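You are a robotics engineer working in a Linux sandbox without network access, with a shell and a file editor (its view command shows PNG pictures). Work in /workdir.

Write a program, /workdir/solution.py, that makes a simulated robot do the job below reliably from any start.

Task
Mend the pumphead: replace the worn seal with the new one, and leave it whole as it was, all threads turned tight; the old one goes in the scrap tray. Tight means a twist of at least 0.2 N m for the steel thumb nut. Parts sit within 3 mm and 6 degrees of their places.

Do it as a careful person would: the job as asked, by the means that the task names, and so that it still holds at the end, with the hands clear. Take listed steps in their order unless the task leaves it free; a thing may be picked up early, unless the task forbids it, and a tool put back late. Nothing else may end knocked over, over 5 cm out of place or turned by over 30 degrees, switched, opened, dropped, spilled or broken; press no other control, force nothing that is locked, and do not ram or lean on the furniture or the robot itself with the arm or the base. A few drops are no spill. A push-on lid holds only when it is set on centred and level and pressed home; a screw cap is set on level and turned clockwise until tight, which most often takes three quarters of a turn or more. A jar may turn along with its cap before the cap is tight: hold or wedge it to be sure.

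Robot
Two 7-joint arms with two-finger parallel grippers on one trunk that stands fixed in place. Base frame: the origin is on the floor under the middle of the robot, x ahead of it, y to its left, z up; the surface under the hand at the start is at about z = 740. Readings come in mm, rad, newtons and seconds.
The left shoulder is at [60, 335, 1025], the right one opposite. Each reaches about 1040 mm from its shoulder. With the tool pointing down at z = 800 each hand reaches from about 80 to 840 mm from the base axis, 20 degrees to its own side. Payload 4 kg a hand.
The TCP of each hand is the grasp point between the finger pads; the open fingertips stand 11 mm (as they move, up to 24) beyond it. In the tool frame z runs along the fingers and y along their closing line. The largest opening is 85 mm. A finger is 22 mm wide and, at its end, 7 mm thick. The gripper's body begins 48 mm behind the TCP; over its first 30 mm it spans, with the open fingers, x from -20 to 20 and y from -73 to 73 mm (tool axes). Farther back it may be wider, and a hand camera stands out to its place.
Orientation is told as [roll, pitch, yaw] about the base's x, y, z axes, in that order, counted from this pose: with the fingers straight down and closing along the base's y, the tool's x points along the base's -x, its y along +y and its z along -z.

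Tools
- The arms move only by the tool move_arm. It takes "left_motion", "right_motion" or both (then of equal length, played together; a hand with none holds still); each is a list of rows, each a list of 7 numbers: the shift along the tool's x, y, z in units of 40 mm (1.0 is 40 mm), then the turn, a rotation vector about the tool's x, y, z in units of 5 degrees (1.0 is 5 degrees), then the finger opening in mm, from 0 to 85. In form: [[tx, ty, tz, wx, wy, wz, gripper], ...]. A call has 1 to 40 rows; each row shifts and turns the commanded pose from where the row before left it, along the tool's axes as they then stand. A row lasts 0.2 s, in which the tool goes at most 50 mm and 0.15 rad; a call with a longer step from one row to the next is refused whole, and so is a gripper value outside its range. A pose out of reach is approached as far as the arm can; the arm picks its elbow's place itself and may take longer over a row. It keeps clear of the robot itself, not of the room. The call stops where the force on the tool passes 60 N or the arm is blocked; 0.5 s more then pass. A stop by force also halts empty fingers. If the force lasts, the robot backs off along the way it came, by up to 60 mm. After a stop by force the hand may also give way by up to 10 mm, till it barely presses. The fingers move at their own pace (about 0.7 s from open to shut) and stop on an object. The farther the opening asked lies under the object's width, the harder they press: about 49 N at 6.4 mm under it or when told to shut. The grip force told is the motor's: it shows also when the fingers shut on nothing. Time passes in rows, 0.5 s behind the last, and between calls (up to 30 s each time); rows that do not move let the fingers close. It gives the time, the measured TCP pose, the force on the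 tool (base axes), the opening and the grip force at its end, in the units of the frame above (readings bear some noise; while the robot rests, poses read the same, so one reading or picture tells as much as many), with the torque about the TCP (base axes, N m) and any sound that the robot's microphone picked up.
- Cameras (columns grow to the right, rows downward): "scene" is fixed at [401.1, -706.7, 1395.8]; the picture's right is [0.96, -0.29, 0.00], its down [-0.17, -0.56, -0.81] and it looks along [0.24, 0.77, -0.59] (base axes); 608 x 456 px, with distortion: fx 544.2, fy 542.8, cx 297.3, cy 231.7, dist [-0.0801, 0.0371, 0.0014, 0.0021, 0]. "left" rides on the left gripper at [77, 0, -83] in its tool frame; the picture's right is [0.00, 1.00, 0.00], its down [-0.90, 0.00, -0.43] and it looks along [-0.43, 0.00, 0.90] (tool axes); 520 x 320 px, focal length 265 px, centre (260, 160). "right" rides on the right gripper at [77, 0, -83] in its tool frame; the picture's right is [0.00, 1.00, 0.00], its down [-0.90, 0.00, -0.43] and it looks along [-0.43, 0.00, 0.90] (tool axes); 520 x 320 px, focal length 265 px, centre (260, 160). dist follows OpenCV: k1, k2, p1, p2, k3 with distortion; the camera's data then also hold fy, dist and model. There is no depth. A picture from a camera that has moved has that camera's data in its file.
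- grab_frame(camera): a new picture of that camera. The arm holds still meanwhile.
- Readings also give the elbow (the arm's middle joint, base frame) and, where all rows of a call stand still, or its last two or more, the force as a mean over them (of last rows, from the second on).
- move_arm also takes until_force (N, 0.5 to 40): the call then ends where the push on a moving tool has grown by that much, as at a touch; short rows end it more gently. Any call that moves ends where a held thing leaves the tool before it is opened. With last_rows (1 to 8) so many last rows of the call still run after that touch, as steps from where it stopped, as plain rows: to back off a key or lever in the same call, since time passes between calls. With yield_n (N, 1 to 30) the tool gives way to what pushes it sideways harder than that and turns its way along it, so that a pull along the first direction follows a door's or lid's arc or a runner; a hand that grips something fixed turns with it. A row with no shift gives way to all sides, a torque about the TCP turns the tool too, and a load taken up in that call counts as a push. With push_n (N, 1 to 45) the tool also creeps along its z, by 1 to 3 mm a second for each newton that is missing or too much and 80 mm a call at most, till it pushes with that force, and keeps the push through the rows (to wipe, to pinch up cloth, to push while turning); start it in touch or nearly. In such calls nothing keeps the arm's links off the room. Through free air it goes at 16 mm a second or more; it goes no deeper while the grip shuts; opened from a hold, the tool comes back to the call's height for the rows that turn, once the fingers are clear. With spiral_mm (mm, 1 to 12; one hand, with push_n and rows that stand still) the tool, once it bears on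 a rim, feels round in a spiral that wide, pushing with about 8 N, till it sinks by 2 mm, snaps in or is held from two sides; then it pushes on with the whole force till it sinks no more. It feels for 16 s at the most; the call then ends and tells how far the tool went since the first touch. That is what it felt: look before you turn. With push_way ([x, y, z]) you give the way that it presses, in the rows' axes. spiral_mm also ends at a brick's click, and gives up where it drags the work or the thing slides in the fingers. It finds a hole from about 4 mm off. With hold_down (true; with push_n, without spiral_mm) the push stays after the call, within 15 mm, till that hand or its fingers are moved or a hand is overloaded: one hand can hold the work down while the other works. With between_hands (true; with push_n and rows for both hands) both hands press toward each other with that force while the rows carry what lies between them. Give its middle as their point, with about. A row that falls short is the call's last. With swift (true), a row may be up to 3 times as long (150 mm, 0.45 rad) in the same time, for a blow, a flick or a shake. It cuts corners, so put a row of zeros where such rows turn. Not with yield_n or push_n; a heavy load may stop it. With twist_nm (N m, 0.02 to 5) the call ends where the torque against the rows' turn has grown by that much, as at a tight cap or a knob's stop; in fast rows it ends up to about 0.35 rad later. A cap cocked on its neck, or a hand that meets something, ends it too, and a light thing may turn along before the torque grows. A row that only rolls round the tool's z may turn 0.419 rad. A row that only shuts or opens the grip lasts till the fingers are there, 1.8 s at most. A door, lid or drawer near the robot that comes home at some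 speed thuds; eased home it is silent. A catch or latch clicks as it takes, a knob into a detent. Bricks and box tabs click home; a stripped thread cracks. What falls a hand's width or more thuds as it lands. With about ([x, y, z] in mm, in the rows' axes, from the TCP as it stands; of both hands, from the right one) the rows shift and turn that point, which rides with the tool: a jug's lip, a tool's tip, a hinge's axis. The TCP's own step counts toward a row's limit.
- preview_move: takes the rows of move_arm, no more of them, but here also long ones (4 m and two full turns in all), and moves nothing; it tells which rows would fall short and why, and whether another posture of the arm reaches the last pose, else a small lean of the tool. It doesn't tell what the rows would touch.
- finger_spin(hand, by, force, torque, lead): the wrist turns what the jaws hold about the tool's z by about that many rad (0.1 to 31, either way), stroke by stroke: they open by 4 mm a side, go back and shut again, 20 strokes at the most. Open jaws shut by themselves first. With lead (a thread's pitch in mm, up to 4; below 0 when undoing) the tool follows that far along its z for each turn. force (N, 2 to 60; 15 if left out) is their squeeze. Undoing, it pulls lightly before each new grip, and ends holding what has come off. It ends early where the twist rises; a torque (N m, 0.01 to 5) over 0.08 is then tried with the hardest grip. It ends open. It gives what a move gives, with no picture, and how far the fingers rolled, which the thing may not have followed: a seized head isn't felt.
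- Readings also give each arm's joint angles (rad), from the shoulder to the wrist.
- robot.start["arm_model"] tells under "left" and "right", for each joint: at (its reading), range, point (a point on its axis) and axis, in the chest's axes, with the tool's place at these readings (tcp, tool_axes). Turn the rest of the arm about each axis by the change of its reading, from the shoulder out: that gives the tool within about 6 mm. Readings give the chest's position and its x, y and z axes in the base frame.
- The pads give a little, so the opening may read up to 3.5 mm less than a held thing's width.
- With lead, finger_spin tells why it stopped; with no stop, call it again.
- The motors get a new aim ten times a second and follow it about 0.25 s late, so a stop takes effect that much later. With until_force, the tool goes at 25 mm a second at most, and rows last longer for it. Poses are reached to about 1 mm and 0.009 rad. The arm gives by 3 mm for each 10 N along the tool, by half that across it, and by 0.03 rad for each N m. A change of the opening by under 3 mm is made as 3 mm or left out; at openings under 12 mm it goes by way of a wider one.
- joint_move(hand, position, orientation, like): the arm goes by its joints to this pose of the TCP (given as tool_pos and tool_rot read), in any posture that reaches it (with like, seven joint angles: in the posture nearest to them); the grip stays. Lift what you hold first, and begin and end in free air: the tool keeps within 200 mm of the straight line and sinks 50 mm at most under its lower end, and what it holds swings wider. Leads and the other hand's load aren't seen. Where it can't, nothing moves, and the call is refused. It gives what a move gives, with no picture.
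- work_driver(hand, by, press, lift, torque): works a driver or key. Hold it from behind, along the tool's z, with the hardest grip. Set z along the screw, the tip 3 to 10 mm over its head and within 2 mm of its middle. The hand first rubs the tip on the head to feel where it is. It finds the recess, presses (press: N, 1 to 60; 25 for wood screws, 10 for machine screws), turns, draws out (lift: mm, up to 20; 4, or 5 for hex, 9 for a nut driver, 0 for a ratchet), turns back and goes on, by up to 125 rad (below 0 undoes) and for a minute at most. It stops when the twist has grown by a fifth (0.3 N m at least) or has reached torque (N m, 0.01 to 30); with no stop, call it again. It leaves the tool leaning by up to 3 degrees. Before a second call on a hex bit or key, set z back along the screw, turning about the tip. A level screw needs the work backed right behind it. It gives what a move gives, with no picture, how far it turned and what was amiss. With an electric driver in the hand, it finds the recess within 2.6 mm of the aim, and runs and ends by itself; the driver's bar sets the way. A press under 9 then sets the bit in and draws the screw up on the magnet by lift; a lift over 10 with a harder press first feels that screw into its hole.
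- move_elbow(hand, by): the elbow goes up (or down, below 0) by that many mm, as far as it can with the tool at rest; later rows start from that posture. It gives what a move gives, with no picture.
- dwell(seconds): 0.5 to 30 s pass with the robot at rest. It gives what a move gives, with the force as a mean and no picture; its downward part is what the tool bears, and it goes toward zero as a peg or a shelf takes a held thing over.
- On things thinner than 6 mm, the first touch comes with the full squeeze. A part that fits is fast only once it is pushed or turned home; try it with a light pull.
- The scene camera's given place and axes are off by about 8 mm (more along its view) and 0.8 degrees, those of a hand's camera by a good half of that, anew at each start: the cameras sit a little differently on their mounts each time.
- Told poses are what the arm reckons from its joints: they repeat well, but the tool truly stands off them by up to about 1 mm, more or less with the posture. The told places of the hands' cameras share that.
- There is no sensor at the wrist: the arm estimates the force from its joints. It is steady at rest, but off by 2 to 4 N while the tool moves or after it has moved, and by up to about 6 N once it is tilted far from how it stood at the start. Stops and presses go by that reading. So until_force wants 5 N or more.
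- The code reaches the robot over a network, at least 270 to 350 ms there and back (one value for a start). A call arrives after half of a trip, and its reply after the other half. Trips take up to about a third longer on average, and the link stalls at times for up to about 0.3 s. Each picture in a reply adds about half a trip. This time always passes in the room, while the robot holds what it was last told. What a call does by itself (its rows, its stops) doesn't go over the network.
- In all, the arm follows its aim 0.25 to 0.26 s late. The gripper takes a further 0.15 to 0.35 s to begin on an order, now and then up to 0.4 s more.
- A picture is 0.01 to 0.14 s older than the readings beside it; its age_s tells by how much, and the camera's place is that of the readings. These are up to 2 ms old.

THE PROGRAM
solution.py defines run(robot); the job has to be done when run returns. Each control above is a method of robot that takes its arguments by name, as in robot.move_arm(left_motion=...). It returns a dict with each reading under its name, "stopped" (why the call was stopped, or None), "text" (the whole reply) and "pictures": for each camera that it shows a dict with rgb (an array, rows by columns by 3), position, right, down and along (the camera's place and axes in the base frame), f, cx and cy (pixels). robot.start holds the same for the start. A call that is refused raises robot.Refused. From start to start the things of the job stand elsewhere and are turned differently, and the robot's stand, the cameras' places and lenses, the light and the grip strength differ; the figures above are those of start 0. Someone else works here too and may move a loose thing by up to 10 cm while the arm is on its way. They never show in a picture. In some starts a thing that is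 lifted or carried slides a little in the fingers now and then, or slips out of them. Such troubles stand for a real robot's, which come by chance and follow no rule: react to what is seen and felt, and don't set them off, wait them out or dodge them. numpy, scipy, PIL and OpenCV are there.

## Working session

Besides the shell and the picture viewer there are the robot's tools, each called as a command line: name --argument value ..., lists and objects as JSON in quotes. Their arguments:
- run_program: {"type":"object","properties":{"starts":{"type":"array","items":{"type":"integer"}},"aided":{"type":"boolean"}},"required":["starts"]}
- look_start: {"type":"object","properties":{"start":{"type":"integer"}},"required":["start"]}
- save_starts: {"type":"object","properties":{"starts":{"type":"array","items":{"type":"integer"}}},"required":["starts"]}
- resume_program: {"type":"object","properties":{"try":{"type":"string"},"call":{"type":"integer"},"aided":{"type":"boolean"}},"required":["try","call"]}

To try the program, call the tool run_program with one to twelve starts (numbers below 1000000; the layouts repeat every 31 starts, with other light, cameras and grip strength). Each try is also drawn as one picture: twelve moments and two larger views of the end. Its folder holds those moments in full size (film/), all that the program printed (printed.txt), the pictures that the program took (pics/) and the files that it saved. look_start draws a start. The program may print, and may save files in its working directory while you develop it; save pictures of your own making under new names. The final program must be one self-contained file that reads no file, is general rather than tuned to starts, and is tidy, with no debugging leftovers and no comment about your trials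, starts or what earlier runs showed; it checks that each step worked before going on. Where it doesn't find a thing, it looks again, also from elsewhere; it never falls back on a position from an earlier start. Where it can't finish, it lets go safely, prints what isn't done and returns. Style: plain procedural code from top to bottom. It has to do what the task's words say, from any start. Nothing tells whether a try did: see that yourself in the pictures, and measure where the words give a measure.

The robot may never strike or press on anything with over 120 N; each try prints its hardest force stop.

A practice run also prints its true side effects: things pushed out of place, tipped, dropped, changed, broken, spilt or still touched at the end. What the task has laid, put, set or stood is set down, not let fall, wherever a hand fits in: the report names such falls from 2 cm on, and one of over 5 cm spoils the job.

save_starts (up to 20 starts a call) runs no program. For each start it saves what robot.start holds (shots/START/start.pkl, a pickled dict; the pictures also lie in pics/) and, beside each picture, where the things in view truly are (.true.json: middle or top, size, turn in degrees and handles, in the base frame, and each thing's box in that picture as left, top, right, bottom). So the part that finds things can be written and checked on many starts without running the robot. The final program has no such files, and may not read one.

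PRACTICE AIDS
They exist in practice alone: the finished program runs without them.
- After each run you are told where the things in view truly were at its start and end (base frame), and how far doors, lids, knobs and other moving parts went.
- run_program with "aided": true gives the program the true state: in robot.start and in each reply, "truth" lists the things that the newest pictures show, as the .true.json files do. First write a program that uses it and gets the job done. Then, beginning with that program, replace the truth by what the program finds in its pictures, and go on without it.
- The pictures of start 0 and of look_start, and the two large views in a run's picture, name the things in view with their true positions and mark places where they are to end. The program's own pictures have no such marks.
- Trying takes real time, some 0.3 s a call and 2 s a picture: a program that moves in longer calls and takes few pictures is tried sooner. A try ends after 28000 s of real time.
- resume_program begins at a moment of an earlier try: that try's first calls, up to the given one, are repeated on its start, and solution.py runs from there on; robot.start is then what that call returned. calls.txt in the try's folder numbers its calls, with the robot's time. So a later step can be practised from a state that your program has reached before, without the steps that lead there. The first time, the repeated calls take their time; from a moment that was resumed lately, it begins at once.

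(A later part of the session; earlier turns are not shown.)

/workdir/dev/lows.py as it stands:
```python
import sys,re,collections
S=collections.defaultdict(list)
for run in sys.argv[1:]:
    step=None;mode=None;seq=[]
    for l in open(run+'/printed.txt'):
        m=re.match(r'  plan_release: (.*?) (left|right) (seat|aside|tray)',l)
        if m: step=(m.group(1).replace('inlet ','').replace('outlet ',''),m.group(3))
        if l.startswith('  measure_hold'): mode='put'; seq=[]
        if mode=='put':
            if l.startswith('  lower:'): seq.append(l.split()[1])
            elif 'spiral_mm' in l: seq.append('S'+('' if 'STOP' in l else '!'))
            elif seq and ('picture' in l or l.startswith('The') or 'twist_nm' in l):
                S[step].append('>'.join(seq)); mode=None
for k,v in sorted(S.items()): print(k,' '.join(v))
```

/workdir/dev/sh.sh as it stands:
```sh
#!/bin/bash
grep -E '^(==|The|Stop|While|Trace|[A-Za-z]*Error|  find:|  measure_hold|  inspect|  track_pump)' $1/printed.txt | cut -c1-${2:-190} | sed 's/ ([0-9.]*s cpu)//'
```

run_program --starts '[5,7,8,11,12,14,15,16,18,20,21,23]' --aided true

```text
start 5: the program ran to its end; ended at 1110 s after 478 calls; force stops 0; side effects: none; picture: runs/023_start5/film.png
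truly, at the start (base frame, mm): wash housing middle [638.0, -50.0, 789.0], turned -90.0 degrees; seal middle [646.0, 189.0, 752.0], turned -119.0 degrees; steel head block middle [638.0, -50.0, 811.0], turned -90.0 degrees; clamp bar middle [638.0, -50.0, 830.0], turned -90.0 degrees; steel thumb nut middle [638.0, -25.0, 842.0], turned -90.0 degrees; steel thumb nut middle [638.0, -75.0, 842.0], turned -90.0 degrees; scrap top [616.0, -232.0, 744.0], turned -55.0 degrees; dark parts board middle [591.0, 164.0, 746.0], turned -54.0 degrees; scrap tray middle [616.0, -232.0, 751.0], turned -55.0 degrees
truly, at the end (base frame, mm): wash housing middle [638.0, -50.0, 789.0], turned -90.0 degrees; backup ring middle [638.0, -50.0, 800.0], turned -91.0 degrees; seal middle [638.0, -50.0, 808.0], turned -104.0 degrees; steel head block middle [638.0, -50.0, 811.0], turned -89.0 degrees; clamp bar middle [638.0, -50.0, 830.0], turned -90.0 degrees; steel thumb nut middle [638.0, -25.0, 842.0], turned -165.0 degrees; steel thumb nut middle [638.0, -75.0, 842.0], turned -122.0 degrees; worn seal middle [617.0, -231.0, 748.0], turned -90.0 degrees; scrap top [616.0, -232.0, 744.0], turned -55.0 degrees; red fitting middle [452.0, 587.0, 747.0], turned 90.0 degrees; scrap tray middle [616.0, -232.0, 751.0], turned -55.0 degrees; dark parts board middle [591.0, 164.0, 746.0], turned -54.0 degrees
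                                                                                                                                                                                                                                                                                                                                                                                                                                                                                                                                                                                                                                                                                                                                                                                                                                                                                                                                                                                                                                                                                                                                                                                                                                                                                                                                                                                                                                                                                                                                                                                                                                                                                                                                                                                                                                                                                                                                                                                                                                                                                                                                                                                                                                                                                                                                                                                                                                                                                                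                                                                                                  .

start 7: the program ran to its end; ended at 1157 s after 487 calls; force stops 0; side effects: none; picture: runs/023_start7/film.png
truly, at the start (base frame, mm): wash housing middle [638.0, 50.0, 789.0], turned -90.0 degrees; seal middle [485.0, 47.0, 744.0], turned 61.0 degrees; steel head block middle [638.0, 50.0, 811.0], turned -90.0 degrees; clamp bar middle [638.0, 50.0, 830.0], turned -90.0 degrees; steel thumb nut middle [638.0, 75.0, 842.0], turned -90.0 degrees; steel thumb nut middle [638.0, 25.0, 842.0], turned -90.0 degrees; scrap top [611.0, -161.0, 744.0], turned -79.0 degrees; scrap tray middle [611.0, -161.0, 751.0], turned -79.0 degrees; dark parts board middle [623.0, 305.0, 746.0], turned -118.0 degrees
truly, at the end (base frame, mm): wash housing middle [638.0, 50.0, 789.0], turned -90.0 degrees; steel head block middle [638.0, 51.0, 811.0], turned -90.0 degrees; clamp bar middle [638.0, 51.0, 830.0], turned -90.0 degrees; steel thumb nut middle [638.0, 75.0, 842.0], turned -171.0 degrees; steel thumb nut middle [638.0, 25.0, 842.0], turned 140.0 degrees; worn seal middle [611.0, -162.0, 748.0], turned -100.0 degrees; scrap top [611.0, -161.0, 744.0], turned -79.0 degrees; dark parts board middle [623.0, 305.0, 746.0], turned -118.0 degrees; manifold lid middle [638.0, -760.0, 768.0], turned -180.0 degrees; scrap tray middle [611.0, -161.0, 751.0], turned -79.0 degrees
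                                                                                                                                                                                                                                                                                                                                                                                                                                                                                                                                                                                                                                                                                                                                                                                                                                                                                                                                                                                                                                                                                                                                                                                                                                                                                                                                                                                                                                                                                                                                                                                                                                                                                                                                                                                                                                                                                                                                                                                                                                                                                                                                                                                                                                                                                                                                                                                                                                                                                                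                                                                                                  .

start 8: the program ran to its end; ended at 1056 s after 453 calls; force stops 0; side effects: none; picture: runs/023_start8/film.png
truly, at the start (base frame, mm): wash housing middle [638.0, -100.0, 789.0], turned -90.0 degrees; seal middle [508.0, -143.0, 744.0], turned 161.0 degrees; steel head block middle [638.0, -100.0, 811.0], turned -90.0 degrees; clamp bar middle [638.0, -100.0, 830.0], turned -90.0 degrees; steel thumb nut middle [638.0, -75.0, 842.0], turned -90.0 degrees; steel thumb nut middle [638.0, -125.0, 842.0], turned -90.0 degrees; scrap top [604.0, -263.0, 744.0], turned -77.0 degrees; dark parts board middle [544.0, 141.0, 746.0], turned -105.0 degrees; scrap tray middle [604.0, -263.0, 751.0], turned -77.0 degrees
truly, at the end (base frame, mm): wash housing middle [638.0, -100.0, 789.0], turned -90.0 degrees; seal middle [638.0, -100.0, 808.0], turned 162.0 degrees; steel head block middle [638.0, -99.0, 811.0], turned -89.0 degrees; clamp bar middle [638.0, -100.0, 830.0], turned -89.0 degrees; steel thumb nut middle [638.0, -75.0, 842.0], turned 154.0 degrees; steel thumb nut middle [638.0, -125.0, 842.0], turned -138.0 degrees; worn seal middle [604.0, -261.0, 748.0], turned -89.0 degrees; scrap top [604.0, -263.0, 744.0], turned -77.0 degrees; scrap tray middle [604.0, -263.0, 751.0], turned -77.0 degrees; dark parts board middle [544.0, 141.0, 746.0], turned -105.0 degrees
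                                                                                                                                                                                                                                                                                                                                                                                                                                                                                                                                                                                                                                                                                                                                                                                                                                                                                                                                                                                                                                                                                                                                                                                                                                                                                                                                                                                                                                                                                                                                                                                                                                                                                                                                                                                                                                                                                                                                                                                                                                                                                                                                                                                                                                                                                                                                                                                                                                                                                                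                                                                                                  .

start 11: the program ran to its end; ended at 1150 s after 467 calls; force stops 0; side effects: none; picture: runs/023_start11/film.png
truly, at the start (base frame, mm): wash housing middle [688.0, -100.0, 789.0], turned -90.0 degrees; seal middle [551.0, 249.0, 744.0], turned 117.0 degrees; steel head block middle [688.0, -100.0, 811.0], turned -90.0 degrees; clamp bar middle [688.0, -100.0, 830.0], turned -90.0 degrees; steel thumb nut middle [688.0, -75.0, 842.0], turned -90.0 degrees; steel thumb nut middle [688.0, -125.0, 842.0], turned -90.0 degrees; scrap top [633.0, -288.0, 744.0], turned -74.0 degrees; dark parts board middle [618.0, 90.0, 746.0], turned -85.0 degrees; scrap tray middle [633.0, -288.0, 751.0], turned -74.0 degrees
truly, at the end (base frame, mm): wash housing middle [689.0, -100.0, 789.0], turned -90.0 degrees; seal middle [688.0, -100.0, 808.0], turned 105.0 degrees; steel head block middle [689.0, -99.0, 811.0], turned -90.0 degrees; clamp bar middle [688.0, -99.0, 830.0], turned -90.0 degrees; steel thumb nut middle [688.0, -75.0, 842.0], turned -156.0 degrees; steel thumb nut middle [688.0, -125.0, 842.0], turned -158.0 degrees; worn seal middle [634.0, -288.0, 748.0], turned -90.0 degrees; scrap top [633.0, -288.0, 744.0], turned -74.0 degrees; red fitting middle [502.0, 537.0, 747.0], turned 90.0 degrees; scrap tray middle [633.0, -288.0, 751.0], turned -74.0 degrees
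                                                                                                                                                                                                                                                                                                                                                                                                                                                                                                                                                                                                                                                                                                                                                                                                                                                                                                                                                                                                                                                                                                                                                                                                                                                                                                                                                                                                                                                                                                                                                                                                                                                                                                                                                                                                                                                                                                                                                                                                                                                                                                                                                                                                                                                                                                                                                                                                                                                                                                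                                                                                                  .

start 12: the program ran to its end; ended at 1100 s after 452 calls; force stops 0; side effects: none; picture: runs/023_start12/film.png
truly, at the start (base frame, mm): wash housing middle [638.0, -50.0, 789.0], turned -90.0 degrees; seal middle [502.0, 299.0, 744.0], turned -93.0 degrees; steel head block middle [638.0, -50.0, 811.0], turned -90.0 degrees; clamp bar middle [638.0, -50.0, 830.0], turned -90.0 degrees; steel thumb nut middle [638.0, -25.0, 842.0], turned -90.0 degrees; steel thumb nut middle [638.0, -75.0, 842.0], turned -90.0 degrees; scrap top [539.0, -227.0, 744.0], turned -124.0 degrees; scrap tray middle [539.0, -227.0, 751.0], turned -124.0 degrees; dark parts board middle [672.0, 149.0, 746.0], turned -99.0 degrees
truly, at the end (base frame, mm): wash housing middle [638.0, -50.0, 789.0], turned -90.0 degrees; steel head block middle [638.0, -51.0, 811.0], turned -90.0 degrees; steel thumb nut middle [638.0, -25.0, 842.0], turned -176.0 degrees; steel thumb nut middle [638.0, -75.0, 842.0], turned -155.0 degrees; worn seal middle [541.0, -226.0, 748.0], turned -99.0 degrees; scrap top [539.0, -227.0, 744.0], turned -124.0 degrees; scrap tray middle [539.0, -227.0, 751.0], turned -124.0 degrees
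                                                                                                                                                                                                                                                                                                                                                                                                                                                                                                                                                                                                                                                                                                                                                                                                                                                                                                                                                                                                                                                                                                                                                                                                                                                                                                                                                                                                                                                                                                                                                                                                                                                                                                                                                                                                                                                                                                                                                                                                                                                                                                                                                                                                                                                                                                                                                                                                                                                                                                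                                                                                                  .

start 14: the program ran to its end; ended at 1382 s after 509 calls; force stops 0; side effects: none; picture: runs/023_start14/film.png
truly, at the start (base frame, mm): wash housing middle [638.0, -50.0, 789.0], turned -90.0 degrees; seal middle [586.0, 181.0, 752.0], turned -129.0 degrees; steel head block middle [638.0, -50.0, 811.0], turned -90.0 degrees; clamp bar middle [638.0, -50.0, 830.0], turned -90.0 degrees; steel thumb nut middle [638.0, -25.0, 842.0], turned -90.0 degrees; steel thumb nut middle [638.0, -75.0, 842.0], turned -90.0 degrees; scrap top [577.0, -261.0, 744.0], turned -87.0 degrees; dark parts board middle [556.0, 173.0, 746.0], turned -117.0 degrees; scrap tray middle [577.0, -261.0, 751.0], turned -87.0 degrees
truly, at the end (base frame, mm): wash housing middle [638.0, -50.0, 789.0], turned -90.0 degrees; steel head block middle [638.0, -49.0, 811.0], turned -90.0 degrees; clamp bar middle [638.0, -49.0, 830.0], turned -90.0 degrees; steel thumb nut middle [638.0, -25.0, 842.0], turned -165.0 degrees; steel thumb nut middle [638.0, -75.0, 842.0], turned -159.0 degrees; worn seal middle [576.0, -260.0, 748.0], turned -92.0 degrees; scrap top [577.0, -261.0, 744.0], turned -87.0 degrees; scrap tray middle [577.0, -261.0, 751.0], turned -87.0 degrees; dark parts board middle [556.0, 173.0, 746.0], turned -117.0 degrees
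                                                                                                                                                                                                                                                                                                                                                                                                                                                                                                                                                                                                                                                                                                                                                                                                                                                                                                                                                                                                                                                                                                                                                                                                                                                                                                                                                                                                                                                                                                                                                                                                                                                                                                                                                                                                                                                                                                                                                                                                                                                                                                                                                                                                                                                                                                                                                                                                                                                                                                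                                                                                                  .

start 15: the program ran to its end; ended at 1059 s after 449 calls; force stops 0; side effects: none; picture: runs/023_start15/film.png
truly, at the start (base frame, mm): wash housing middle [638.0, -50.0, 789.0], turned -90.0 degrees; seal middle [757.0, 239.0, 744.0], turned -139.0 degrees; steel head block middle [638.0, -50.0, 811.0], turned -90.0 degrees; clamp bar middle [638.0, -50.0, 830.0], turned -90.0 degrees; steel thumb nut middle [638.0, -25.0, 842.0], turned -90.0 degrees; steel thumb nut middle [638.0, -75.0, 842.0], turned -90.0 degrees; scrap top [632.0, -237.0, 744.0], turned -99.0 degrees; scrap tray middle [632.0, -237.0, 751.0], turned -99.0 degrees; dark parts board middle [595.0, 149.0, 746.0], turned -88.0 degrees
truly, at the end (base frame, mm): wash housing middle [639.0, -50.0, 789.0], turned -90.0 degrees; backup ring middle [638.0, -50.0, 800.0], turned -94.0 degrees; seal middle [638.0, -50.0, 808.0], turned -124.0 degrees; steel head block middle [639.0, -49.0, 811.0], turned -90.0 degrees; clamp bar middle [639.0, -50.0, 830.0], turned -90.0 degrees; steel thumb nut middle [638.0, -25.0, 842.0], turned -164.0 degrees; steel thumb nut middle [638.0, -75.0, 842.0], turned -150.0 degrees; worn seal middle [633.0, -236.0, 748.0], turned -92.0 degrees; scrap top [632.0, -237.0, 744.0], turned -99.0 degrees; scrap tray middle [632.0, -237.0, 751.0], turned -99.0 degrees; dark parts board middle [595.0, 149.0, 746.0], turned -88.0 degrees
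                                                                                                                                                                                                                                                                                                                                                                                                                                                                                                                                                                                                                                                                                                                                                                                                                                                                                                                                                                                                                                                                                                                                                                                                                                                                                                                                                                                                                                                                                                                                                                                                                                                                                                                                                                                                                                                                                                                                                                                                                                                                                                                                                                                                                                                                                                                                                                                                                                                                                                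                                                                                                  .

start 16: the program ran to its end; ended at 1124 s after 470 calls; force stops 0; side effects: none; picture: runs/023_start16/film.png
truly, at the start (base frame, mm): wash housing middle [638.0, 50.0, 789.0], turned -90.0 degrees; seal middle [595.0, 112.0, 752.0], turned 16.0 degrees; steel head block middle [638.0, 50.0, 811.0], turned -90.0 degrees; clamp bar middle [638.0, 50.0, 830.0], turned -90.0 degrees; steel thumb nut middle [638.0, 75.0, 842.0], turned -90.0 degrees; steel thumb nut middle [638.0, 25.0, 842.0], turned -90.0 degrees; scrap top [643.0, -102.0, 744.0], turned -90.0 degrees; dark parts board middle [604.0, 308.0, 746.0], turned -71.0 degrees; scrap tray middle [643.0, -102.0, 751.0], turned -90.0 degrees
truly, at the end (base frame, mm): wash housing middle [638.0, 50.0, 789.0], turned -90.0 degrees; steel head block middle [639.0, 50.0, 811.0], turned -90.0 degrees; clamp bar middle [638.0, 50.0, 830.0], turned -90.0 degrees; steel thumb nut middle [638.0, 75.0, 842.0], turned 21.0 degrees; steel thumb nut middle [638.0, 25.0, 842.0], turned -155.0 degrees; worn seal middle [643.0, -102.0, 748.0], turned -97.0 degrees; scrap top [643.0, -102.0, 744.0], turned -90.0 degrees; dark parts board middle [604.0, 308.0, 746.0], turned -71.0 degrees; manifold lid middle [638.0, -760.0, 768.0], turned 180.0 degrees
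                                                                                                                                                                                                                                                                                                                                                                                                                                                                                                                                                                                                                                                                                                                                                                                                                                                                                                                                                                                                                                                                                                                                                                                                                                                                                                                                                                                                                                                                                                                                                                                                                                                                                                                                                                                                                                                                                                                                                                                                                                                                                                                                                                                                                                                                                                                                                                                                                                                                                                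                                                                                                  .

start 18: the program ran to its end; ended at 1066 s after 448 calls; force stops 0; side effects: none; picture: runs/023_start18/film.png
truly, at the start (base frame, mm): wash housing middle [638.0, 50.0, 789.0], turned -90.0 degrees; seal middle [477.0, 94.0, 744.0], turned 30.0 degrees; steel head block middle [638.0, 50.0, 811.0], turned -90.0 degrees; clamp bar middle [638.0, 50.0, 830.0], turned -90.0 degrees; steel thumb nut middle [638.0, 75.0, 842.0], turned -90.0 degrees; steel thumb nut middle [638.0, 25.0, 842.0], turned -90.0 degrees; scrap top [595.0, -169.0, 744.0], turned -96.0 degrees; scrap tray middle [595.0, -169.0, 751.0], turned -96.0 degrees; dark parts board middle [673.0, 288.0, 746.0], turned -81.0 degrees
truly, at the end (base frame, mm): wash housing middle [638.0, 50.0, 789.0], turned -90.0 degrees; steel head block middle [638.0, 50.0, 811.0], turned -90.0 degrees; clamp bar middle [638.0, 50.0, 830.0], turned -89.0 degrees; steel thumb nut middle [638.0, 75.0, 842.0], turned 11.0 degrees; steel thumb nut middle [638.0, 25.0, 842.0], turned 117.0 degrees; worn seal middle [595.0, -170.0, 748.0], turned -97.0 degrees; scrap top [596.0, -169.0, 744.0], turned -96.0 degrees; dark parts board middle [673.0, 288.0, 746.0], turned -81.0 degrees; scrap tray middle [596.0, -169.0, 751.0], turned -96.0 degrees; manifold lid middle [638.0, -760.0, 768.0], turned 180.0 degrees
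                                                                                                                                                                                                                                                                                                                                                                                                                                                                                                                                                                                                                                                                                                                                                                                                                                                                                                                                                                                                                                                                                                                                                                                                                                                                                                                                                                                                                                                                                                                                                                                                                                                                                                                                                                                                                                                                                                                                                                                                                                                                                                                                                                                                                                                                                                                                                                                                                                                                                                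                                                                                                  .

start 20: the program ran to its end; ended at 1265 s after 488 calls; force stops 0; side effects: none; picture: runs/023_start20/film.png
truly, at the start (base frame, mm): wash housing middle [638.0, 50.0, 789.0], turned -90.0 degrees; seal middle [540.0, 89.0, 744.0], turned -88.0 degrees; steel head block middle [638.0, 50.0, 811.0], turned -90.0 degrees; clamp bar middle [638.0, 50.0, 830.0], turned -90.0 degrees; steel thumb nut middle [638.0, 75.0, 842.0], turned -90.0 degrees; steel thumb nut middle [638.0, 25.0, 842.0], turned -90.0 degrees; scrap top [717.0, -141.0, 744.0], turned -97.0 degrees; scrap tray middle [717.0, -141.0, 751.0], turned -97.0 degrees; dark parts board middle [617.0, 277.0, 746.0], turned -88.0 degrees
truly, at the end (base frame, mm): wash housing middle [638.0, 50.0, 789.0], turned -90.0 degrees; steel head block middle [639.0, 51.0, 811.0], turned -90.0 degrees; clamp bar middle [638.0, 50.0, 830.0], turned -90.0 degrees; steel thumb nut middle [638.0, 75.0, 842.0], turned -17.0 degrees; steel thumb nut middle [638.0, 25.0, 842.0], turned -171.0 degrees; dark parts board middle [617.0, 277.0, 746.0], turned -88.0 degrees; manifold lid middle [638.0, -760.0, 768.0], turned -180.0 degrees
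                                                                                                                                                                                                                                                                                                                                                                                                                                                                                                                                                                                                                                                                                                                                                                                                                                                                                                                                                                                                                                                                                                                                                                                                                                                                                                                                                                                                                                                                                                                                                                                                                                                                                                                                                                                                                                                                                                                                                                                                                                                                                                                                                                                                                                                                                                                                                                                                                                                                                                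                                                                                                  .

start 21: the program ran to its end; ended at 1187 s after 475 calls; force stops 0; side effects: none; picture: runs/023_start21/film.png
truly, at the start (base frame, mm): wash housing middle [638.0, -50.0, 789.0], turned -90.0 degrees; seal middle [428.0, 302.0, 744.0], turned 51.0 degrees; steel head block middle [638.0, -50.0, 811.0], turned -90.0 degrees; clamp bar middle [638.0, -50.0, 830.0], turned -90.0 degrees; steel thumb nut middle [638.0, -25.0, 842.0], turned -90.0 degrees; steel thumb nut middle [638.0, -75.0, 842.0], turned -90.0 degrees; scrap top [538.0, -172.0, 744.0], turned -67.0 degrees; dark parts board middle [603.0, 136.0, 746.0], turned -75.0 degrees; scrap tray middle [538.0, -172.0, 751.0], turned -67.0 degrees
truly, at the end (base frame, mm): wash housing middle [638.0, -50.0, 789.0], turned -90.0 degrees; steel head block middle [638.0, -51.0, 811.0], turned -90.0 degrees; clamp bar middle [638.0, -49.0, 830.0], turned -90.0 degrees; steel thumb nut middle [638.0, -25.0, 842.0], turned -164.0 degrees; steel thumb nut middle [638.0, -75.0, 842.0], turned -153.0 degrees; worn seal middle [537.0, -170.0, 748.0], turned -85.0 degrees; scrap top [538.0, -172.0, 744.0], turned -67.0 degrees; scrap tray middle [538.0, -172.0, 751.0], turned -67.0 degrees
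                                                                                                                                                                                                                                                                                                                                                                                                                                                                                                                                                                                                                                                                                                                                                                                                                                                                                                                                                                                                                                                                                                                                                                                                                                                                                                                                                                                                                                                                                                                                                                                                                                                                                                                                                                                                                                                                                                                                                                                                                                                                                                                                                                                                                                                                                                                                                                                                                                                                                                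                                                                                                  .

start 23: the program ran to its end; ended at 1140 s after 455 calls; force stops 0; side effects: none; picture: runs/023_start23/film.png
truly, at the start (base frame, mm): wash housing middle [688.0, -100.0, 789.0], turned -90.0 degrees; seal middle [698.0, 270.0, 744.0], turned -48.0 degrees; steel head block middle [688.0, -100.0, 811.0], turned -90.0 degrees; clamp bar middle [688.0, -100.0, 830.0], turned -90.0 degrees; steel thumb nut middle [688.0, -75.0, 842.0], turned -90.0 degrees; steel thumb nut middle [688.0, -125.0, 842.0], turned -90.0 degrees; scrap top [687.0, -305.0, 744.0], turned -63.0 degrees; scrap tray middle [687.0, -305.0, 751.0], turned -63.0 degrees; dark parts board middle [666.0, 81.0, 746.0], turned -93.0 degrees
truly, at the end (base frame, mm): wash housing middle [688.0, -100.0, 789.0], turned -90.0 degrees; seal middle [688.0, -99.0, 808.0], turned -64.0 degrees; steel head block middle [689.0, -99.0, 811.0], turned -90.0 degrees; clamp bar middle [688.0, -99.0, 830.0], turned -90.0 degrees; steel thumb nut middle [688.0, -75.0, 842.0], turned -146.0 degrees; steel thumb nut middle [688.0, -125.0, 842.0], turned -91.0 degrees; worn seal middle [688.0, -304.0, 748.0], turned -90.0 degrees; scrap top [688.0, -305.0, 744.0], turned -63.0 degrees; scrap tray middle [688.0, -305.0, 751.0], turned -63.0 degrees
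                                                                                                                                                                                                                                                                                                                                                                                                                                                                                                                                                                                                                                                                                                                                                                                                                                                                                                                                                                                                                                                                                                                                                                                                                                                                                                                                                                                                                                                                                                                                                                                                                                                                                                                                                                                                                                                                                                                                                                                                                                                                                                                                                                                                                                                                                                                                                                                                                                                                                                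                                                                                                  .
```

```bash
cd /workdir; for d in runs/023_*; do echo "$d: $(grep -E "^(The|Stop|While|Trace)" $d/printed.txt | cut -c1-70 | sed 's/The seal is replaced.*/OK/' | tr '\n' ' ') insp $(grep -c 'inspect.*False' $d/printed.txt) oor $(grep -c 'out of reach' $d/printed.txt)"; done; python dev/lows.py runs/023_*; cat dev/tw.py | head -30; python dev/tw.py runs/023_* | cut -c1-220
```

```text
runs/023_start11: The new seal: the fingers did not close on it. OK  insp 0 oor 0
runs/023_start12: OK  insp 0 oor 0
runs/023_start14: The inlet nut: the fingers did not close on it. The inlet nut: the fingers did not close on it. The inlet nut: the fingers did not close on it. OK  insp 3 oor 0
runs/023_start15: OK  insp 0 oor 0
runs/023_start16: OK  insp 0 oor 0
runs/023_start18: OK  insp 0 oor 0
runs/023_start20: The clamp bar: something is in the way under it. OK  insp 0 oor 0
runs/023_start21: The clamp bar: it slipped out of the fingers. The head block: the fingers did not close on it. OK  insp 0 oor 0
runs/023_start23: The outlet nut: it slipped out of the fingers. OK  insp 0 oor 0
runs/023_start5: OK  insp 0 oor 0
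runs/023_start7: OK  insp 0 oor 0
runs/023_start8: OK  insp 0 oor 0
('clamp bar', 'aside') -0.4 0.1 -0.1 0.3 -0.6 -0.6 14.8 0.0 -0.2 -0.2 0.1 0.0 0.1 0.4
('clamp bar', 'seat') 1.0>0.9 0.9>0.7 -0.8>-0.8 0.6>0.6 -0.4>-0.4 0.4>0.4 -0.6>-0.6 -0.2>-0.2 -0.2>-0.2 0.1>0.1 0.7>0.7 0.7>0.7
('head block', 'aside') 1.0 0.7 0.9 0.6 1.5 1.1 0.4 -0.7 0.1 0.0 0.6 0.6
('head block', 'seat') 0.1>0.0 -0.2>-0.2 -0.4>-0.4 1.2>1.2 0.6>0.6 1.1>1.0 1.0>1.0 0.8>0.7 0.3>0.3 0.3>0.3 0.5>0.5 0.7>0.7
('new seal', 'aside') -4.5 -0.1
('new seal', 'seat') 11.3>S>0.2 1.5>1.2 11.4>S>-0.3 0.9>0.8 -0.2>-0.5 0.4>0.3 1.0>0.9 -0.9>-1.0 10.9>S>-0.8 -1.0>-1.1 0.2>0.1 0.2>0.1
('nut', 'aside') 0.3 1.1 0.8 1.3 1.0 1.0 0.7 1.2 0.2 0.8 0.8 -2.6 1.4 -1.7 0.9 -0.6 0.9 0.1 0.8 5.9 1.2 1.0 -0.2
('nut', 'seat') -1.0 3.6>S! 5.2>S -0.1 -1.1 6.7>S 4.1>S -0.9 -0.9 -0.9 -0.5 -1.4 -0.5 -0.9 -0.9 -0.7 -0.7 -0.9 -0.7 -1.2 -0.6 -1.4 -1.6 -1.2
('worn seal', 'tray') 1.0 -0.9 0.7 -0.2 1.0 -1.0 -1.3 -2.6 -1.3 0.1 0.2 -0.4
import sys,re
for run in sys.argv[1:]:
    prev=None;out=[];tot=0
    for l in open(run+'/printed.txt'):
        if l.startswith('==') and out: print(run[-9:],' '.join(out)); out=[];tot=0
        m=re.search(r'j7=(\S+) .*Tz=(\S+) o=(\S+) g=(\S+)',l)
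        if not m: continue
        j=float(m[1])
        if prev is not None and pg>20 and float(m[4])>20 and ('twist_nm' in l or last):
            d=abs(j-prev)*57.3; tot+=d
            if 'twist_nm' in l: out.append(f"{d:.0f}{'S' if 'STOP' in l else ''}")
            else: out[-1]+=f"({tot/360:.1f},T{m[2]})"
        last='twist_nm' in l and 'STOP' in l
        prev=j; pg=float(m[4])
    if out: print(run[-9:],' '.join(out))
3_start11 268 266 266 268 267 268 268 7S(5.3,T-0.01) 2S(5.4,T0.35) 1S(5.5,T0.22)
3_start11 273 276 274 273 276 276 274 9S(5.5,T0.24) 2S(5.6,T0.4) 2S(5.7,T0.33)
3_start12 253 258 256 256 256 222S(4.3,T0.11) 260S(5.0,T0.28) 24S(5.1,T0.26) 2S(5.2,T0.27) 3S(5.3,T0.48) 3S(5.4,T0.43)
3_start12 263 264 265 265 265 266 266 18S(5.3,T0.41) 1S(5.4,T0.36) 1S(5.5,T0.27)
3_start14 254 253 255 254 254 254 254 7S(5.0,T0.11) 4S(5.1,T0.08) 5S(5.2,T0.08)
3_start14 276 277 277 274 272 275 276S(5.4,T0.09) 13S(5.5,T0.45) 17S(5.6,T0.39) 17S(5.7,T0.43)
3_start15 257 258 259 258 259 21S(3.7,T-0.03) 257 193S(5.1,T0.31) 1S(5.1,T0.26) 1S(5.2,T0.35) 1S(5.3,T0.23)
3_start15 264 265 264 264 266 266 265 20S(5.3,T0.0) 15S(5.4,T0.14) 5S(5.5,T0.2)
3_start16 261 266 266 29S(2.4,T-0.01) 265 266 261 206S(5.2,T0.08) 2S(5.3,T-0.05) 14S(5.4,T0.29) 2S(5.5,T-0.18)
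3_start16 257 258 60S(1.7,T0.07) 253 73S(2.7,T-0.18) 254 254 41S(4.3,T-0.07) 231S(5.0,T0.21) 2S(5.0,T0.14) 3S(5.1,T0.06) 2S(5.2,T0.03)
3_start18 265 266 266 263 265 265 266 4S(5.3,T0.52) 9S(5.4,T0.34) 11S(5.5,T0.43)
3_start18 257 254 255 257 258 257 255 9S(5.1,T0.24) 1S(5.2,T0.51) 2S(5.3,T0.35)
3_start20 275 277 276 199S(2.9,T0.01) 274 277 274 49S(5.5,T0.19) 0S(5.5,T0.11) 0S(5.6,T0.26) 1S(5.7,T0.03)
3_start20 254 257 164S(2.0,T0.1) 257 256 257 257 79S(5.1,T0.11) 1S(5.2,T0.22) 2S(5.3,T0.3) 2S(5.3,T0.19)
3_start21 255 260 256 255 257 257 257 19S(5.1,T0.26) 1S(5.2,T0.31) 2S(5.3,T0.24) 1S(5.4,T0.02)
3_start21 264 265 265 265 261 262 264 13S(5.2,T0.21) 3S(5.3,T-0.12) 3S(5.4,T0.09)
3_start23 265 267 267 268 266 268 268 9S(5.3,T0.1) 2S(5.4,T0.14) 1S(5.5,T0.09)
3_start23 277 273 276 275 277 274 277 11S(5.5,T0.02) 6S(5.6,T-0.16) 3S(5.7,T-0.12)
23_start5 143S(0.5,T0.25) 60S(0.7,T0.14) 254 93S(1.8,T0.24) 254 258 255 41S(4.1,T-0.03) 261 18S(4.9,T0.5) 46S(5.1,T0.27) 2S(5.2,T0.33) 2S(5.3,T0.3) 2S(5.4,T0.25)
23_start5 262 262 264 23S(2.3,T0.08) 264 266 266 195S(5.2,T0.21) 8S(5.3,T0.32) 1S(5.4,T0.04) 2S(5.5,T0.13)
23_start7 125S(0.4,T0.2) 268 251S(1.9,T-0.08) 68S(2.2,T0.01) 263 120S(3.3,T-0.16) 262 266 77S(5.1,T0.49) 11S(5.2,T0.37) 2S(5.3,T0.01) 1S(5.4,T0.19)
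23_start7 254 261 258 256 43S(3.1,T-0.03) 255 25S(3.9,T-0.05) 258 89S(4.9,T0.17) 2S(5.0,T0.4) 4S(5.1,T0.16) 3S(5.2,T0.23)
23_start8 249 99S(1.0,T0.06) 253 250 252 79S(3.4,T0.18) 252 246 17S(4.9,T0.13) 10S(5.0,T0.35) 10S(5.1,T0.39)
23_start8 257 253 258 255 257 257 257 18S(5.1,T0.38) 1S(5.2,T0.15) 5S(5.3,T-0.08)
```

```bash
cd /workdir && bash dev/sh.sh runs/023_start14 170 | sed -n '/== inlet nut -> seat/,$p' | grep -v track_pump; f=runs/023_start20/printed.txt; n=$(grep -n "in the way" $f | cut -d: -f1); sed -n "$((n-22)),$((n+22))p" $f | grep -v "fit: spread" | cut -c1-200 | sed 's/ ([0-9.]*s cpu)//'
```

```text
== inlet nut -> seat at call 358, 870s
  find: inlet nut [539.8 -20.6 745.9] yaw 14.4 tilt 0/0 TRUE [541. -21. 747.] yaw -81.0 tilt 0 err [-1.2  0.4 -1.1]
The inlet nut: the fingers did not close on it.
  inspect: inlet nut True from [608.  -78.6 774.8] yaw -49.4 tilt 90/-139
  find: inlet nut [606.  -73.6 781. ] yaw 141.1 tilt 75/-2 TRUE [638. -75. 842.] yaw -159.0 tilt 0 err [-32.    1.4 -61. ]
The inlet nut: the fingers did not close on it.
  inspect: inlet nut False from [605.8 -74.4 821.4] yaw 91.1 tilt 90/1
  inspect: inlet nut True from [658.6 -89.3 854. ] yaw -1.8 tilt 90/-92
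  find: inlet nut [661.9 -64.9 856.7] yaw 87.8 tilt 96/-1 TRUE [638. -75. 842.] yaw -159.0 tilt 0 err [23.9 10.1 14.7]
The inlet nut: the fingers did not close on it.
  inspect: inlet nut False from [632.3 -75.2 851.5] yaw 0.0 tilt 180/-90
  inspect: inlet nut False from [606.4 -17.8 787.9] yaw 84.5 tilt 45/-6
  inspect: inlet nut True from [449.5   7.  742. ] yaw 0.0 tilt 0/0
  find: inlet nut [448.6   5.6 745.6] yaw 8.4 tilt 0/0 TRUE [449.   6. 747.] yaw -84.0 tilt 0 err [-0.4 -0.4 -1.4]
  measure_hold: inlet nut off [-1.9 -0.  19.8] lean 0.0 TRUE [638. -25. 864.] yaw -124.0 tilt 1 err [-0.3  0.6 -2.1]
  find: inlet nut [637.2 -24.3 840.9] yaw 89.8 tilt 0/0 TRUE [638. -25. 842.] yaw -165.0 tilt 0 err [-0.8  0.7 -1.1]
The seal is replaced, the nuts are tight and the worn seal lies in the scrap tray.
  plan_grasp: clamp bar left cost 0.57 pose [639.1  52.4 851.   89.9   0.    0. ] off [ 0.   0.  21.2] lean 0 facing 0 tip 0
  plan_grasp: clamp bar right cost 0.91 pose [638.2  50.3 851.  -90.2   0.    0. ] off [ 0.   0.  21.2] lean 0 facing 180 tip 0
  plan_release: clamp bar left aside [460.   50.  765.   59.9   0.    0. ]
  plan_release: clamp bar right aside [460.   50.  765.  -60.2   0.    0. ]
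   [185] 523s l n=5 p=[639.3  53.3 861.3] r=[ 0.   0.3 89.7] j7=1.22 F=[ 0.   1.6 -0.8] Tz=-0.05 o=38.1 g=0.1   
   [186] 525s l n=1 p=[638.7  52.2 853. ] r=[ 0.   0.2 89.8] j7=1.22 F=[-0.3  1.4 -1.7] Tz=-0.11 o=38.1 g=0.1   
   [187] 526s l n=2 p=[638.7  52.3 852.7] r=[ 0.1  0.2 89.8] j7=1.22 F=[-0.3  1.4 -1.6] Tz=-0.12 o=38.1 g=0.0   
   [188] 528s l n=1 p=[638.8  52.3 850.3] r=[ 0.1  0.2 89.8] j7=1.22 F=[ 0.   2.1 -1.3] Tz=0.0 o=38.1 g=0.1 {'until_force': 7.0}  
  lower: -0.7
   [189] 529s l n=2 p=[638.8  52.2 850.6] r=[ 0.1  0.2 89.8] j7=1.22 F=[-0.2  2.1 -1. ] Tz=0.0 o=21.6 g=48.0   
  plan_release: clamp bar left aside [460.   50.  765.   89.9   0.    0. ]
   [190] 531s l n=4 p=[638.8  52.4 882.1] r=[ 0.   0.2 89.8] j7=1.21 F=[1.5 2.5 0.1] Tz=-0.09 o=21.6 g=47.4   
   [191] 534s l n=9 p=[459.6  49.7 882.1] r=[-0.2 -0.1 90. ] j7=1.09 F=[ 0.9  3.  -1. ] Tz=-0.15 o=21.6 g=47.8   
   [192] 536s l n=5 p=[459.5  49.3 793. ] r=[-0.1 -0.1 89.9] j7=1.10 F=[ 1.3  2.7 -1. ] Tz=0.0 o=21.6 g=48.3   
   [193] picture left
  measure_hold: clamp bar off [-1.1 -0.  21.2] lean 0.0 TRUE [459.  48. 773.] yaw -90.0 tilt 0 err [ 0.5  2.4 -1.2]
  plan_release: clamp bar left aside [460.   48.9 765.   89.9   0.    0. ]
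   [194] 538s l n=1 p=[459.7  49.3 793.6] r=[-0.2 -0.1 89.9] j7=1.10 F=[ 1.3  2.7 -1. ] Tz=0.0 o=21.6 g=47.8   
   [195] 541s l n=16 p=[460.1  49.3 779.8] r=[-0.2 -0.1 89.9] j7=1.11 F=[-0.1  2.5  1.5] Tz=-0.08 o=21.6 g=47.8 {'until_force': 7.0} STOP stopped in row 9 (left hand): the force on the tool changed by
  lower: 14.8
The clamp bar: something is in the way under it.
  plan_release: clamp bar left aside [420.  138.9 765.   89.9   0.    0. ]
   [196] 542s l n=2 p=[459.8  49.2 794.3] r=[-0.1 -0.1 89.9] j7=1.10 F=[ 1.5  2.8 -2. ] Tz=-0.24 o=21.6 g=47.8   
   [197] 544s l n=5 p=[419.8 138.  794.9] r=[ 0.4 -0.2 90.4] j7=1.21 F=[ 0.   1.5 -0.8] Tz=0.13 o=21.6 g=47.9   
   [198] picture left
  measure_hold: clamp bar off [-0.6 -0.  21.2] lean 0.0 TRUE [419. 136. 774.] yaw -89.0 tilt 1 err [ 0.6  2.7 -0.3]
  plan_release: clamp bar left aside [420.  139.4 765.   89.9   0.    0. ]
   [199] 547s l n=1 p=[420.3 138.9 794.1] r=[ 0.1  0.2 89.9] j7=1.23 F=[-0.2  0.8 -0.8] Tz=-0.07 o=21.6 g=48.0   
   [200] 551s l n=16 p=[419.4 139.2 765. ] r=[ 0.1  0.2 89.9] j7=1.23 F=[0.1 2.7 0.1] Tz=-0.03 o=21.6 g=47.8 {'until_force': 7.0} STOP stopped in row 15 (left hand): the force on the tool changed by a
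  lower: 0.0
   [201] 552s l n=2 p=[419.4 139.2 765. ] r=[ 0.1  0.2 89.9] j7=1.23 F=[ 0.2  2.5 -0.4] Tz=-0.02 o=37.6 g=0.0   
   [202] 554s l n=2 p=[419.9 139.5 791.1] r=[ 0.1  0.3 89.9] j7=1.22 F=[ 1.2  2.3 -0.2] Tz=-0.01 o=37.6 g=0.0   
   [203] 556s l n=2 p=[419.4 139.5 843.3] r=[-0.1 -0.2 94.5] j7=1.12 F=[ 0.7  1.5 -2.5] Tz=-0.09 o=60.7 g=0.1   
   [204] picture left
  find: clamp bar [419.7 139.4 743.8] yaw 90.3 tilt 0/0 TRUE [419. 137. 744.] yaw -90.0 tilt 0 err [ 0.7  2.4 -0.2]
== head block -> aside at call 204, 556s
   [205] 558s l n=2 p=[419.6 139.7 875.5] r=[-0.1 -0.1 94.5] j7=1.10 F=[ 1.5  2.6 -1.1] Tz=-0.21 o=60.7 g=0.1   
   [206] 560s l n=7 p=[639.5  52.3 925. ] r=[ 0.2 -0.1 96.3] j7=1.08 F=[ 0.6  3.5 -0.7] Tz=-0.07 o=60.7 g=0.1   
   [207] picture left
```

```bash
cd /workdir && sed -n '/== inlet nut -> seat/,$p' runs/023_start14/printed.txt | grep -E "picture|identify|inspect|spread \(1, 1|^The" | cut -c1-250 | sed 's/ ([0-9.]*s cpu)//' | head -60; echo; grep -h -B2 "inspect: .* True" runs/02[123]*/printed.txt | grep -A2 "spread (1, 1" | awk '/spread \(1, 1/{a=$9" "$10} /spread \(2, 2/{b=$9" "$10} /inspect/{print $2,$3,a,b}' | sort | awk '{k=$1" "$2; s[k]=s[k]" "substr($3,3)"/"substr($4,3)} END{for(k in s) print k, s[k]}'
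```

```text
   [361] picture right
The inlet nut: the fingers did not close on it.
   [369] picture right
  identify: inlet nut points 6 q=0.28 g=0.115 [608.  -78.6 774.8] yaw -49.4 tilt 90/-139; q=0.15 g=0.097 [594.8 -36.6 775. ] yaw 103.9 tilt 45/14; q=0.30 g=0.094 [442.7   7.4 743.5] yaw 75.4 tilt 45/-15
   [372] picture right
  identify: inlet nut points 1 q=0.23 g=0.106 [603.6 -74.6 779.8] yaw -49.3 tilt 90/-139; q=0.14 g=0.076 [605.9 -80.  783.4] yaw -8.2 tilt 45/-98; q=0.00 g=0.000 [637.5 -24.7 865.9] yaw 89.4 tilt 0/0
  identify: inlet nut points 1 q=0.20 g=0.071 [608.9 -78.5 777.5] yaw 92.0 tilt 90/2; q=0.19 g=0.048 [595.7 -83.9 784.5] yaw 107.0 tilt 45/17; q=0.10 g=0.012 [592.7 -80.2 795. ] yaw 0.0 tilt 180/-90
  fit: spread (1, 1, 2, 4, 4, 2) q=0.24 g=0.116 [606.  -73.6 781. ] yaw 141.1 tilt 75/-2
  inspect: inlet nut True from [608.  -78.6 774.8] yaw -49.4 tilt 90/-139
The inlet nut: the fingers did not close on it.
   [382] picture right
  identify: inlet nut points 6 q=0.16 g=0.142 [614.3  33.9 759.5] yaw -94.2 tilt 90/176; q=0.12 g=0.119 [617.1   7.1 793.5] yaw -94.4 tilt 90/176; q=0.15 g=0.112 [618.8 -30.9 825.2] yaw -94.4 tilt 90/176
   [384] picture right
  identify: inlet nut points 12 q=0.15 g=0.117 [610.  -24.4 790. ] yaw 95.5 tilt 90/6; q=0.17 g=0.110 [610.6 -24.4 787.3] yaw 86.0 tilt 90/-4; q=0.18 g=0.093 [598.8  10.8 744.5] yaw -93.6 tilt 90/176
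   [387] picture right
  identify: inlet nut points 1 q=0.04 g=0.059 [605.8 -74.4 821.4] yaw 91.1 tilt 90/1; q=0.22 g=0.058 [ 605.9 -101.2  785.4] yaw 163.8 tilt 45/74; q=0.04 g=0.058 [605.9 -74.5 822. ] yaw 91.6 tilt 90/2
   [390] picture right
  identify: inlet nut points 1 q=0.22 g=0.057 [ 605.7 -101.8  783.6] yaw 162.8 tilt 45/73; q=0.13 g=0.054 [611.3 -78.4 819.8] yaw -91.1 tilt 90/179; q=0.20 g=0.052 [ 603.3 -114.2  748.5] yaw 160.1 tilt 45/70
  fit: spread (1, 1, 2, 4, 4, 2) q=0.13 g=0.037 [609.3 -73.7 814.6] yaw -91.9 tilt 83/179
  inspect: inlet nut False from [605.8 -74.4 821.4] yaw 91.1 tilt 90/1
   [392] picture right
  identify: inlet nut points 12 q=0.37 g=0.134 [634.7 -76.4 851.1] yaw 115.1 tilt 45/25; q=0.40 g=0.127 [438.8  10.2 734.9] yaw 0.0 tilt 0/0; q=0.26 g=0.092 [ 570.8 -240.5  745.1] yaw -58.8 tilt 90/-149
   [394] picture right
  identify: inlet nut points 2 q=0.08 g=0.107 [658.6 -89.3 854. ] yaw -1.8 tilt 90/-92; q=0.16 g=0.087 [650.3 -91.8 830.3] yaw -178.7 tilt 90/91; q=0.15 g=0.068 [659.7 -70.6 846.1] yaw -91.5 tilt 90/178
   [396] picture right
  identify: inlet nut points 2 q=0.09 g=0.105 [659.  -89.  855.9] yaw -1.6 tilt 90/-92; q=0.15 g=0.068 [659.5 -70.6 845.7] yaw -92.4 tilt 90/178; q=0.12 g=0.061 [659.9 -65.9 853.3] yaw 93.1 tilt 90/3
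  identify: inlet nut points 2 q=0.32 g=0.127 [643.2 -80.3 853.7] yaw 0.0 tilt 0/0; q=0.23 g=0.078 [645.7 -82.  843.9] yaw -13.7 tilt 90/-104; q=0.22 g=0.077 [645.6 -82.  843.6] yaw -13.8 tilt 90/-104
  fit: spread (1, 1, 2, 4, 4, 2) q=0.34 g=0.118 [661.9 -64.9 856.7] yaw 87.8 tilt 96/-1
  inspect: inlet nut True from [658.6 -89.3 854. ] yaw -1.8 tilt 90/-92
The inlet nut: the fingers did not close on it.
   [405] picture right
  identify: inlet nut points 4 q=0.10 g=0.107 [665.  -30.1 839.6] yaw -91.0 tilt 90/179; q=0.10 g=0.071 [662.4 -26.7 836.3] yaw -79.8 tilt 45/-170; q=0.15 g=0.070 [669.2 -70.5 861. ] yaw -120.6 tilt 45/149
   [407] picture right
  identify: inlet nut points 10 q=0.03 g=0.108 [617.  -73.7 866.5] yaw 89.5 tilt 90/-1; q=0.05 g=0.089 [621.  -76.8 831.3] yaw -94.7 tilt 90/175; q=0.26 g=0.070 [632.9 -80.4 858.3] yaw -172.5 tilt 45/98
   [409] picture right
  identify: inlet nut points 2 q=0.33 g=0.142 [632.3 -75.2 851.5] yaw 0.0 tilt 180/-90; q=0.13 g=0.045 [614.7 -84.5 848.5] yaw 134.8 tilt 45/45; q=0.01 g=0.034 [619.5 -92.3 851.7] yaw 173.7 tilt 90/84
   [411] picture right
  identify: inlet nut points 2 q=0.32 g=0.142 [632.1 -75.2 851.9] yaw 0.0 tilt 180/-90; q=0.19 g=0.051 [619.2 -85.2 838.3] yaw 139.1 tilt 45/49; q=0.19 g=0.050 [638.9 -86.8 827.4] yaw -162.5 tilt 90/107
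  identify: inlet nut points 2 q=0.37 g=0.142 [635.7 -71.2 848.9] yaw 0.0 tilt 0/0; q=0.25 g=0.072 [640.7 -71.1 852.4] yaw -93.3 tilt 45/177; q=0.25 g=0.069 [633.9 -66.7 859.7] yaw 0.0 tilt 0/0
  fit: spread (1, 1, 2, 4, 4, 2) q=0.22 g=0.045 [636.3 -67.6 854.9] yaw -1.4 tilt 15/-137
  inspect: inlet nut False from [632.3 -75.2 851.5] yaw 0.0 tilt 180/-90
   [414] picture left
  identify: inlet nut points 2 q=0.16 g=0.090 [606.4 -17.8 787.9] yaw 84.5 tilt 45/-6; q=0.10 g=0.060 [615.1 -21.8 781.4] yaw 82.9 tilt 90/-7; q=0.21 g=0.050 [604.7  18.7 750.5] yaw -40.6 tilt 45/-131
   [418] picture right
  identify: inlet nut points 1 q=0.12 g=0.092 [603.4 -15.9 791.9] yaw 84.7 tilt 45/-5; q=0.20 g=0.060 [603.3 -16.2 789.5] yaw -79.8 tilt 90/-170; q=0.14 g=0.028 [607.1 -12.8 796.2] yaw 0.0 tilt 180/-90
  fit: spread (1, 1, 2, 4, 4, 2) q=0.25 g=0.101 [601.2 -22.2 782.9] yaw 92.1 tilt 77/-2
  inspect: inlet nut False from [606.4 -17.8 787.9] yaw 84.5 tilt 45/-6
   [421] picture right
  identify: inlet nut points 11 q=0.40 g=0.163 [455.1   6.6 751.1] yaw 0.0 tilt 0/0; q=0.34 g=0.119 [642.2 -73.5 848.1] yaw 0.0 tilt 0/0; q=0.19 g=0.113 [445.3   8.9 747.8] yaw 0.0 tilt 180/-90
   [424] picture left
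  identify: inlet nut points 1 q=0.53 g=0.229 [449.5   7.  742. ] yaw 0.0 tilt 0/0; q=0.47 g=0.201 [452.3  12.3 742.2] yaw -27.5 tilt 45/-118; q=0.10 g=0.043 [447.8  -0.6 740.6] yaw 36.9 tilt 90/-53
   [426] picture left
  identify: inlet nut points 1 q=0.53 g=0.228 [449.5   7.  741.9] yaw 0.0 tilt 0/0; q=0.47 g=0.199 [452.6  12.9 740.6] yaw -27.9 tilt 45/-118; q=0.00 g=0.000 [637.9 -25.6 865.9] yaw 89.8 tilt 0/0
  identify: inlet nut points 1 q=0.39 g=0.152 [446.6   7.8 740. ] yaw 0.0 tilt 0/0; q=0.33 g=0.124 [441.3  12.3 739. ] yaw 53.3 tilt 45/-37; q=0.21 g=0.074 [445.6   9.3 737.1] yaw 0.0 tilt 180/-90
  fit: spread (1, 1, 2, 4, 4, 2) q=0.47 g=0.186 [448.9   4.9 746.2] yaw 7.8 tilt 5/119
  inspect: inlet nut True from [449.5   7.  742. ] yaw 0.0 tilt 0/0
   [433] picture left
   [508] picture right
The seal is replaced, the nuts are tight and the worn seal lies in the scrap tray.

outlet nut  0.37/0.143 0.38/0.145 0.39/0.203 0.40/0.148 0.40/0.149 0.40/0.163 0.43/0.171 0.45/0.183 0.46/0.194
new seal  0.32/0.152 0.35/0.169 0.41/0.216 0.42/0.225 0.52/0.189 0.55/0.313 0.55/0.323 0.58/0.346 0.60/0.343 0.60/0.355 0.61/0.358 0.61/0.365 0.62/0.371 0.63/0.380 0.63/0.381 0.64/0.378 0.64/0.379 0.64/0.381 0.64/0.382 0.64/0.383 0.64/0.390 0.65/0.385 0.65/0.388 0.65/0.389 0.65/0.390 0.65/0.391 0.65/0.395 0.65/0.395 0.66/0.395 0.66/0.398 0.66/0.401 0.67/0.402 0.67/0.406 0.70/0.426
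inlet nut  0.24/0.116 0.34/0.118 0.37/0.148 0.41/0.153 0.43/0.175 0.44/0.174 0.47/0.186
clamp bar  0.45/0.231
scrap tray  0.55/0.429 0.56/0.447 0.58/0.446 0.58/0.455 0.58/0.459 0.59/0.457 0.59/0.457 0.59/0.459 0.60/0.465 0.60/0.469 0.60/0.474 0.60/0.483 0.61/0.488 0.61/0.492 0.62/0.480 0.62/0.481 0.62/0.488 0.63/0.502 0.63/0.503 0.63/0.512 0.64/0.507 0.64/0.509 0.64/0.511 0.64/0.512 0.64/0.519 0.66/0.532
head block  0.28/0.108 0.28/0.121 0.41/0.200 0.43/0.182 0.45/0.214 0.47/0.217 0.47/0.218 0.50/0.200 0.53/0.220 0.56/0.230
worn seal  0.50/0.271 0.51/0.292 0.55/0.319
```

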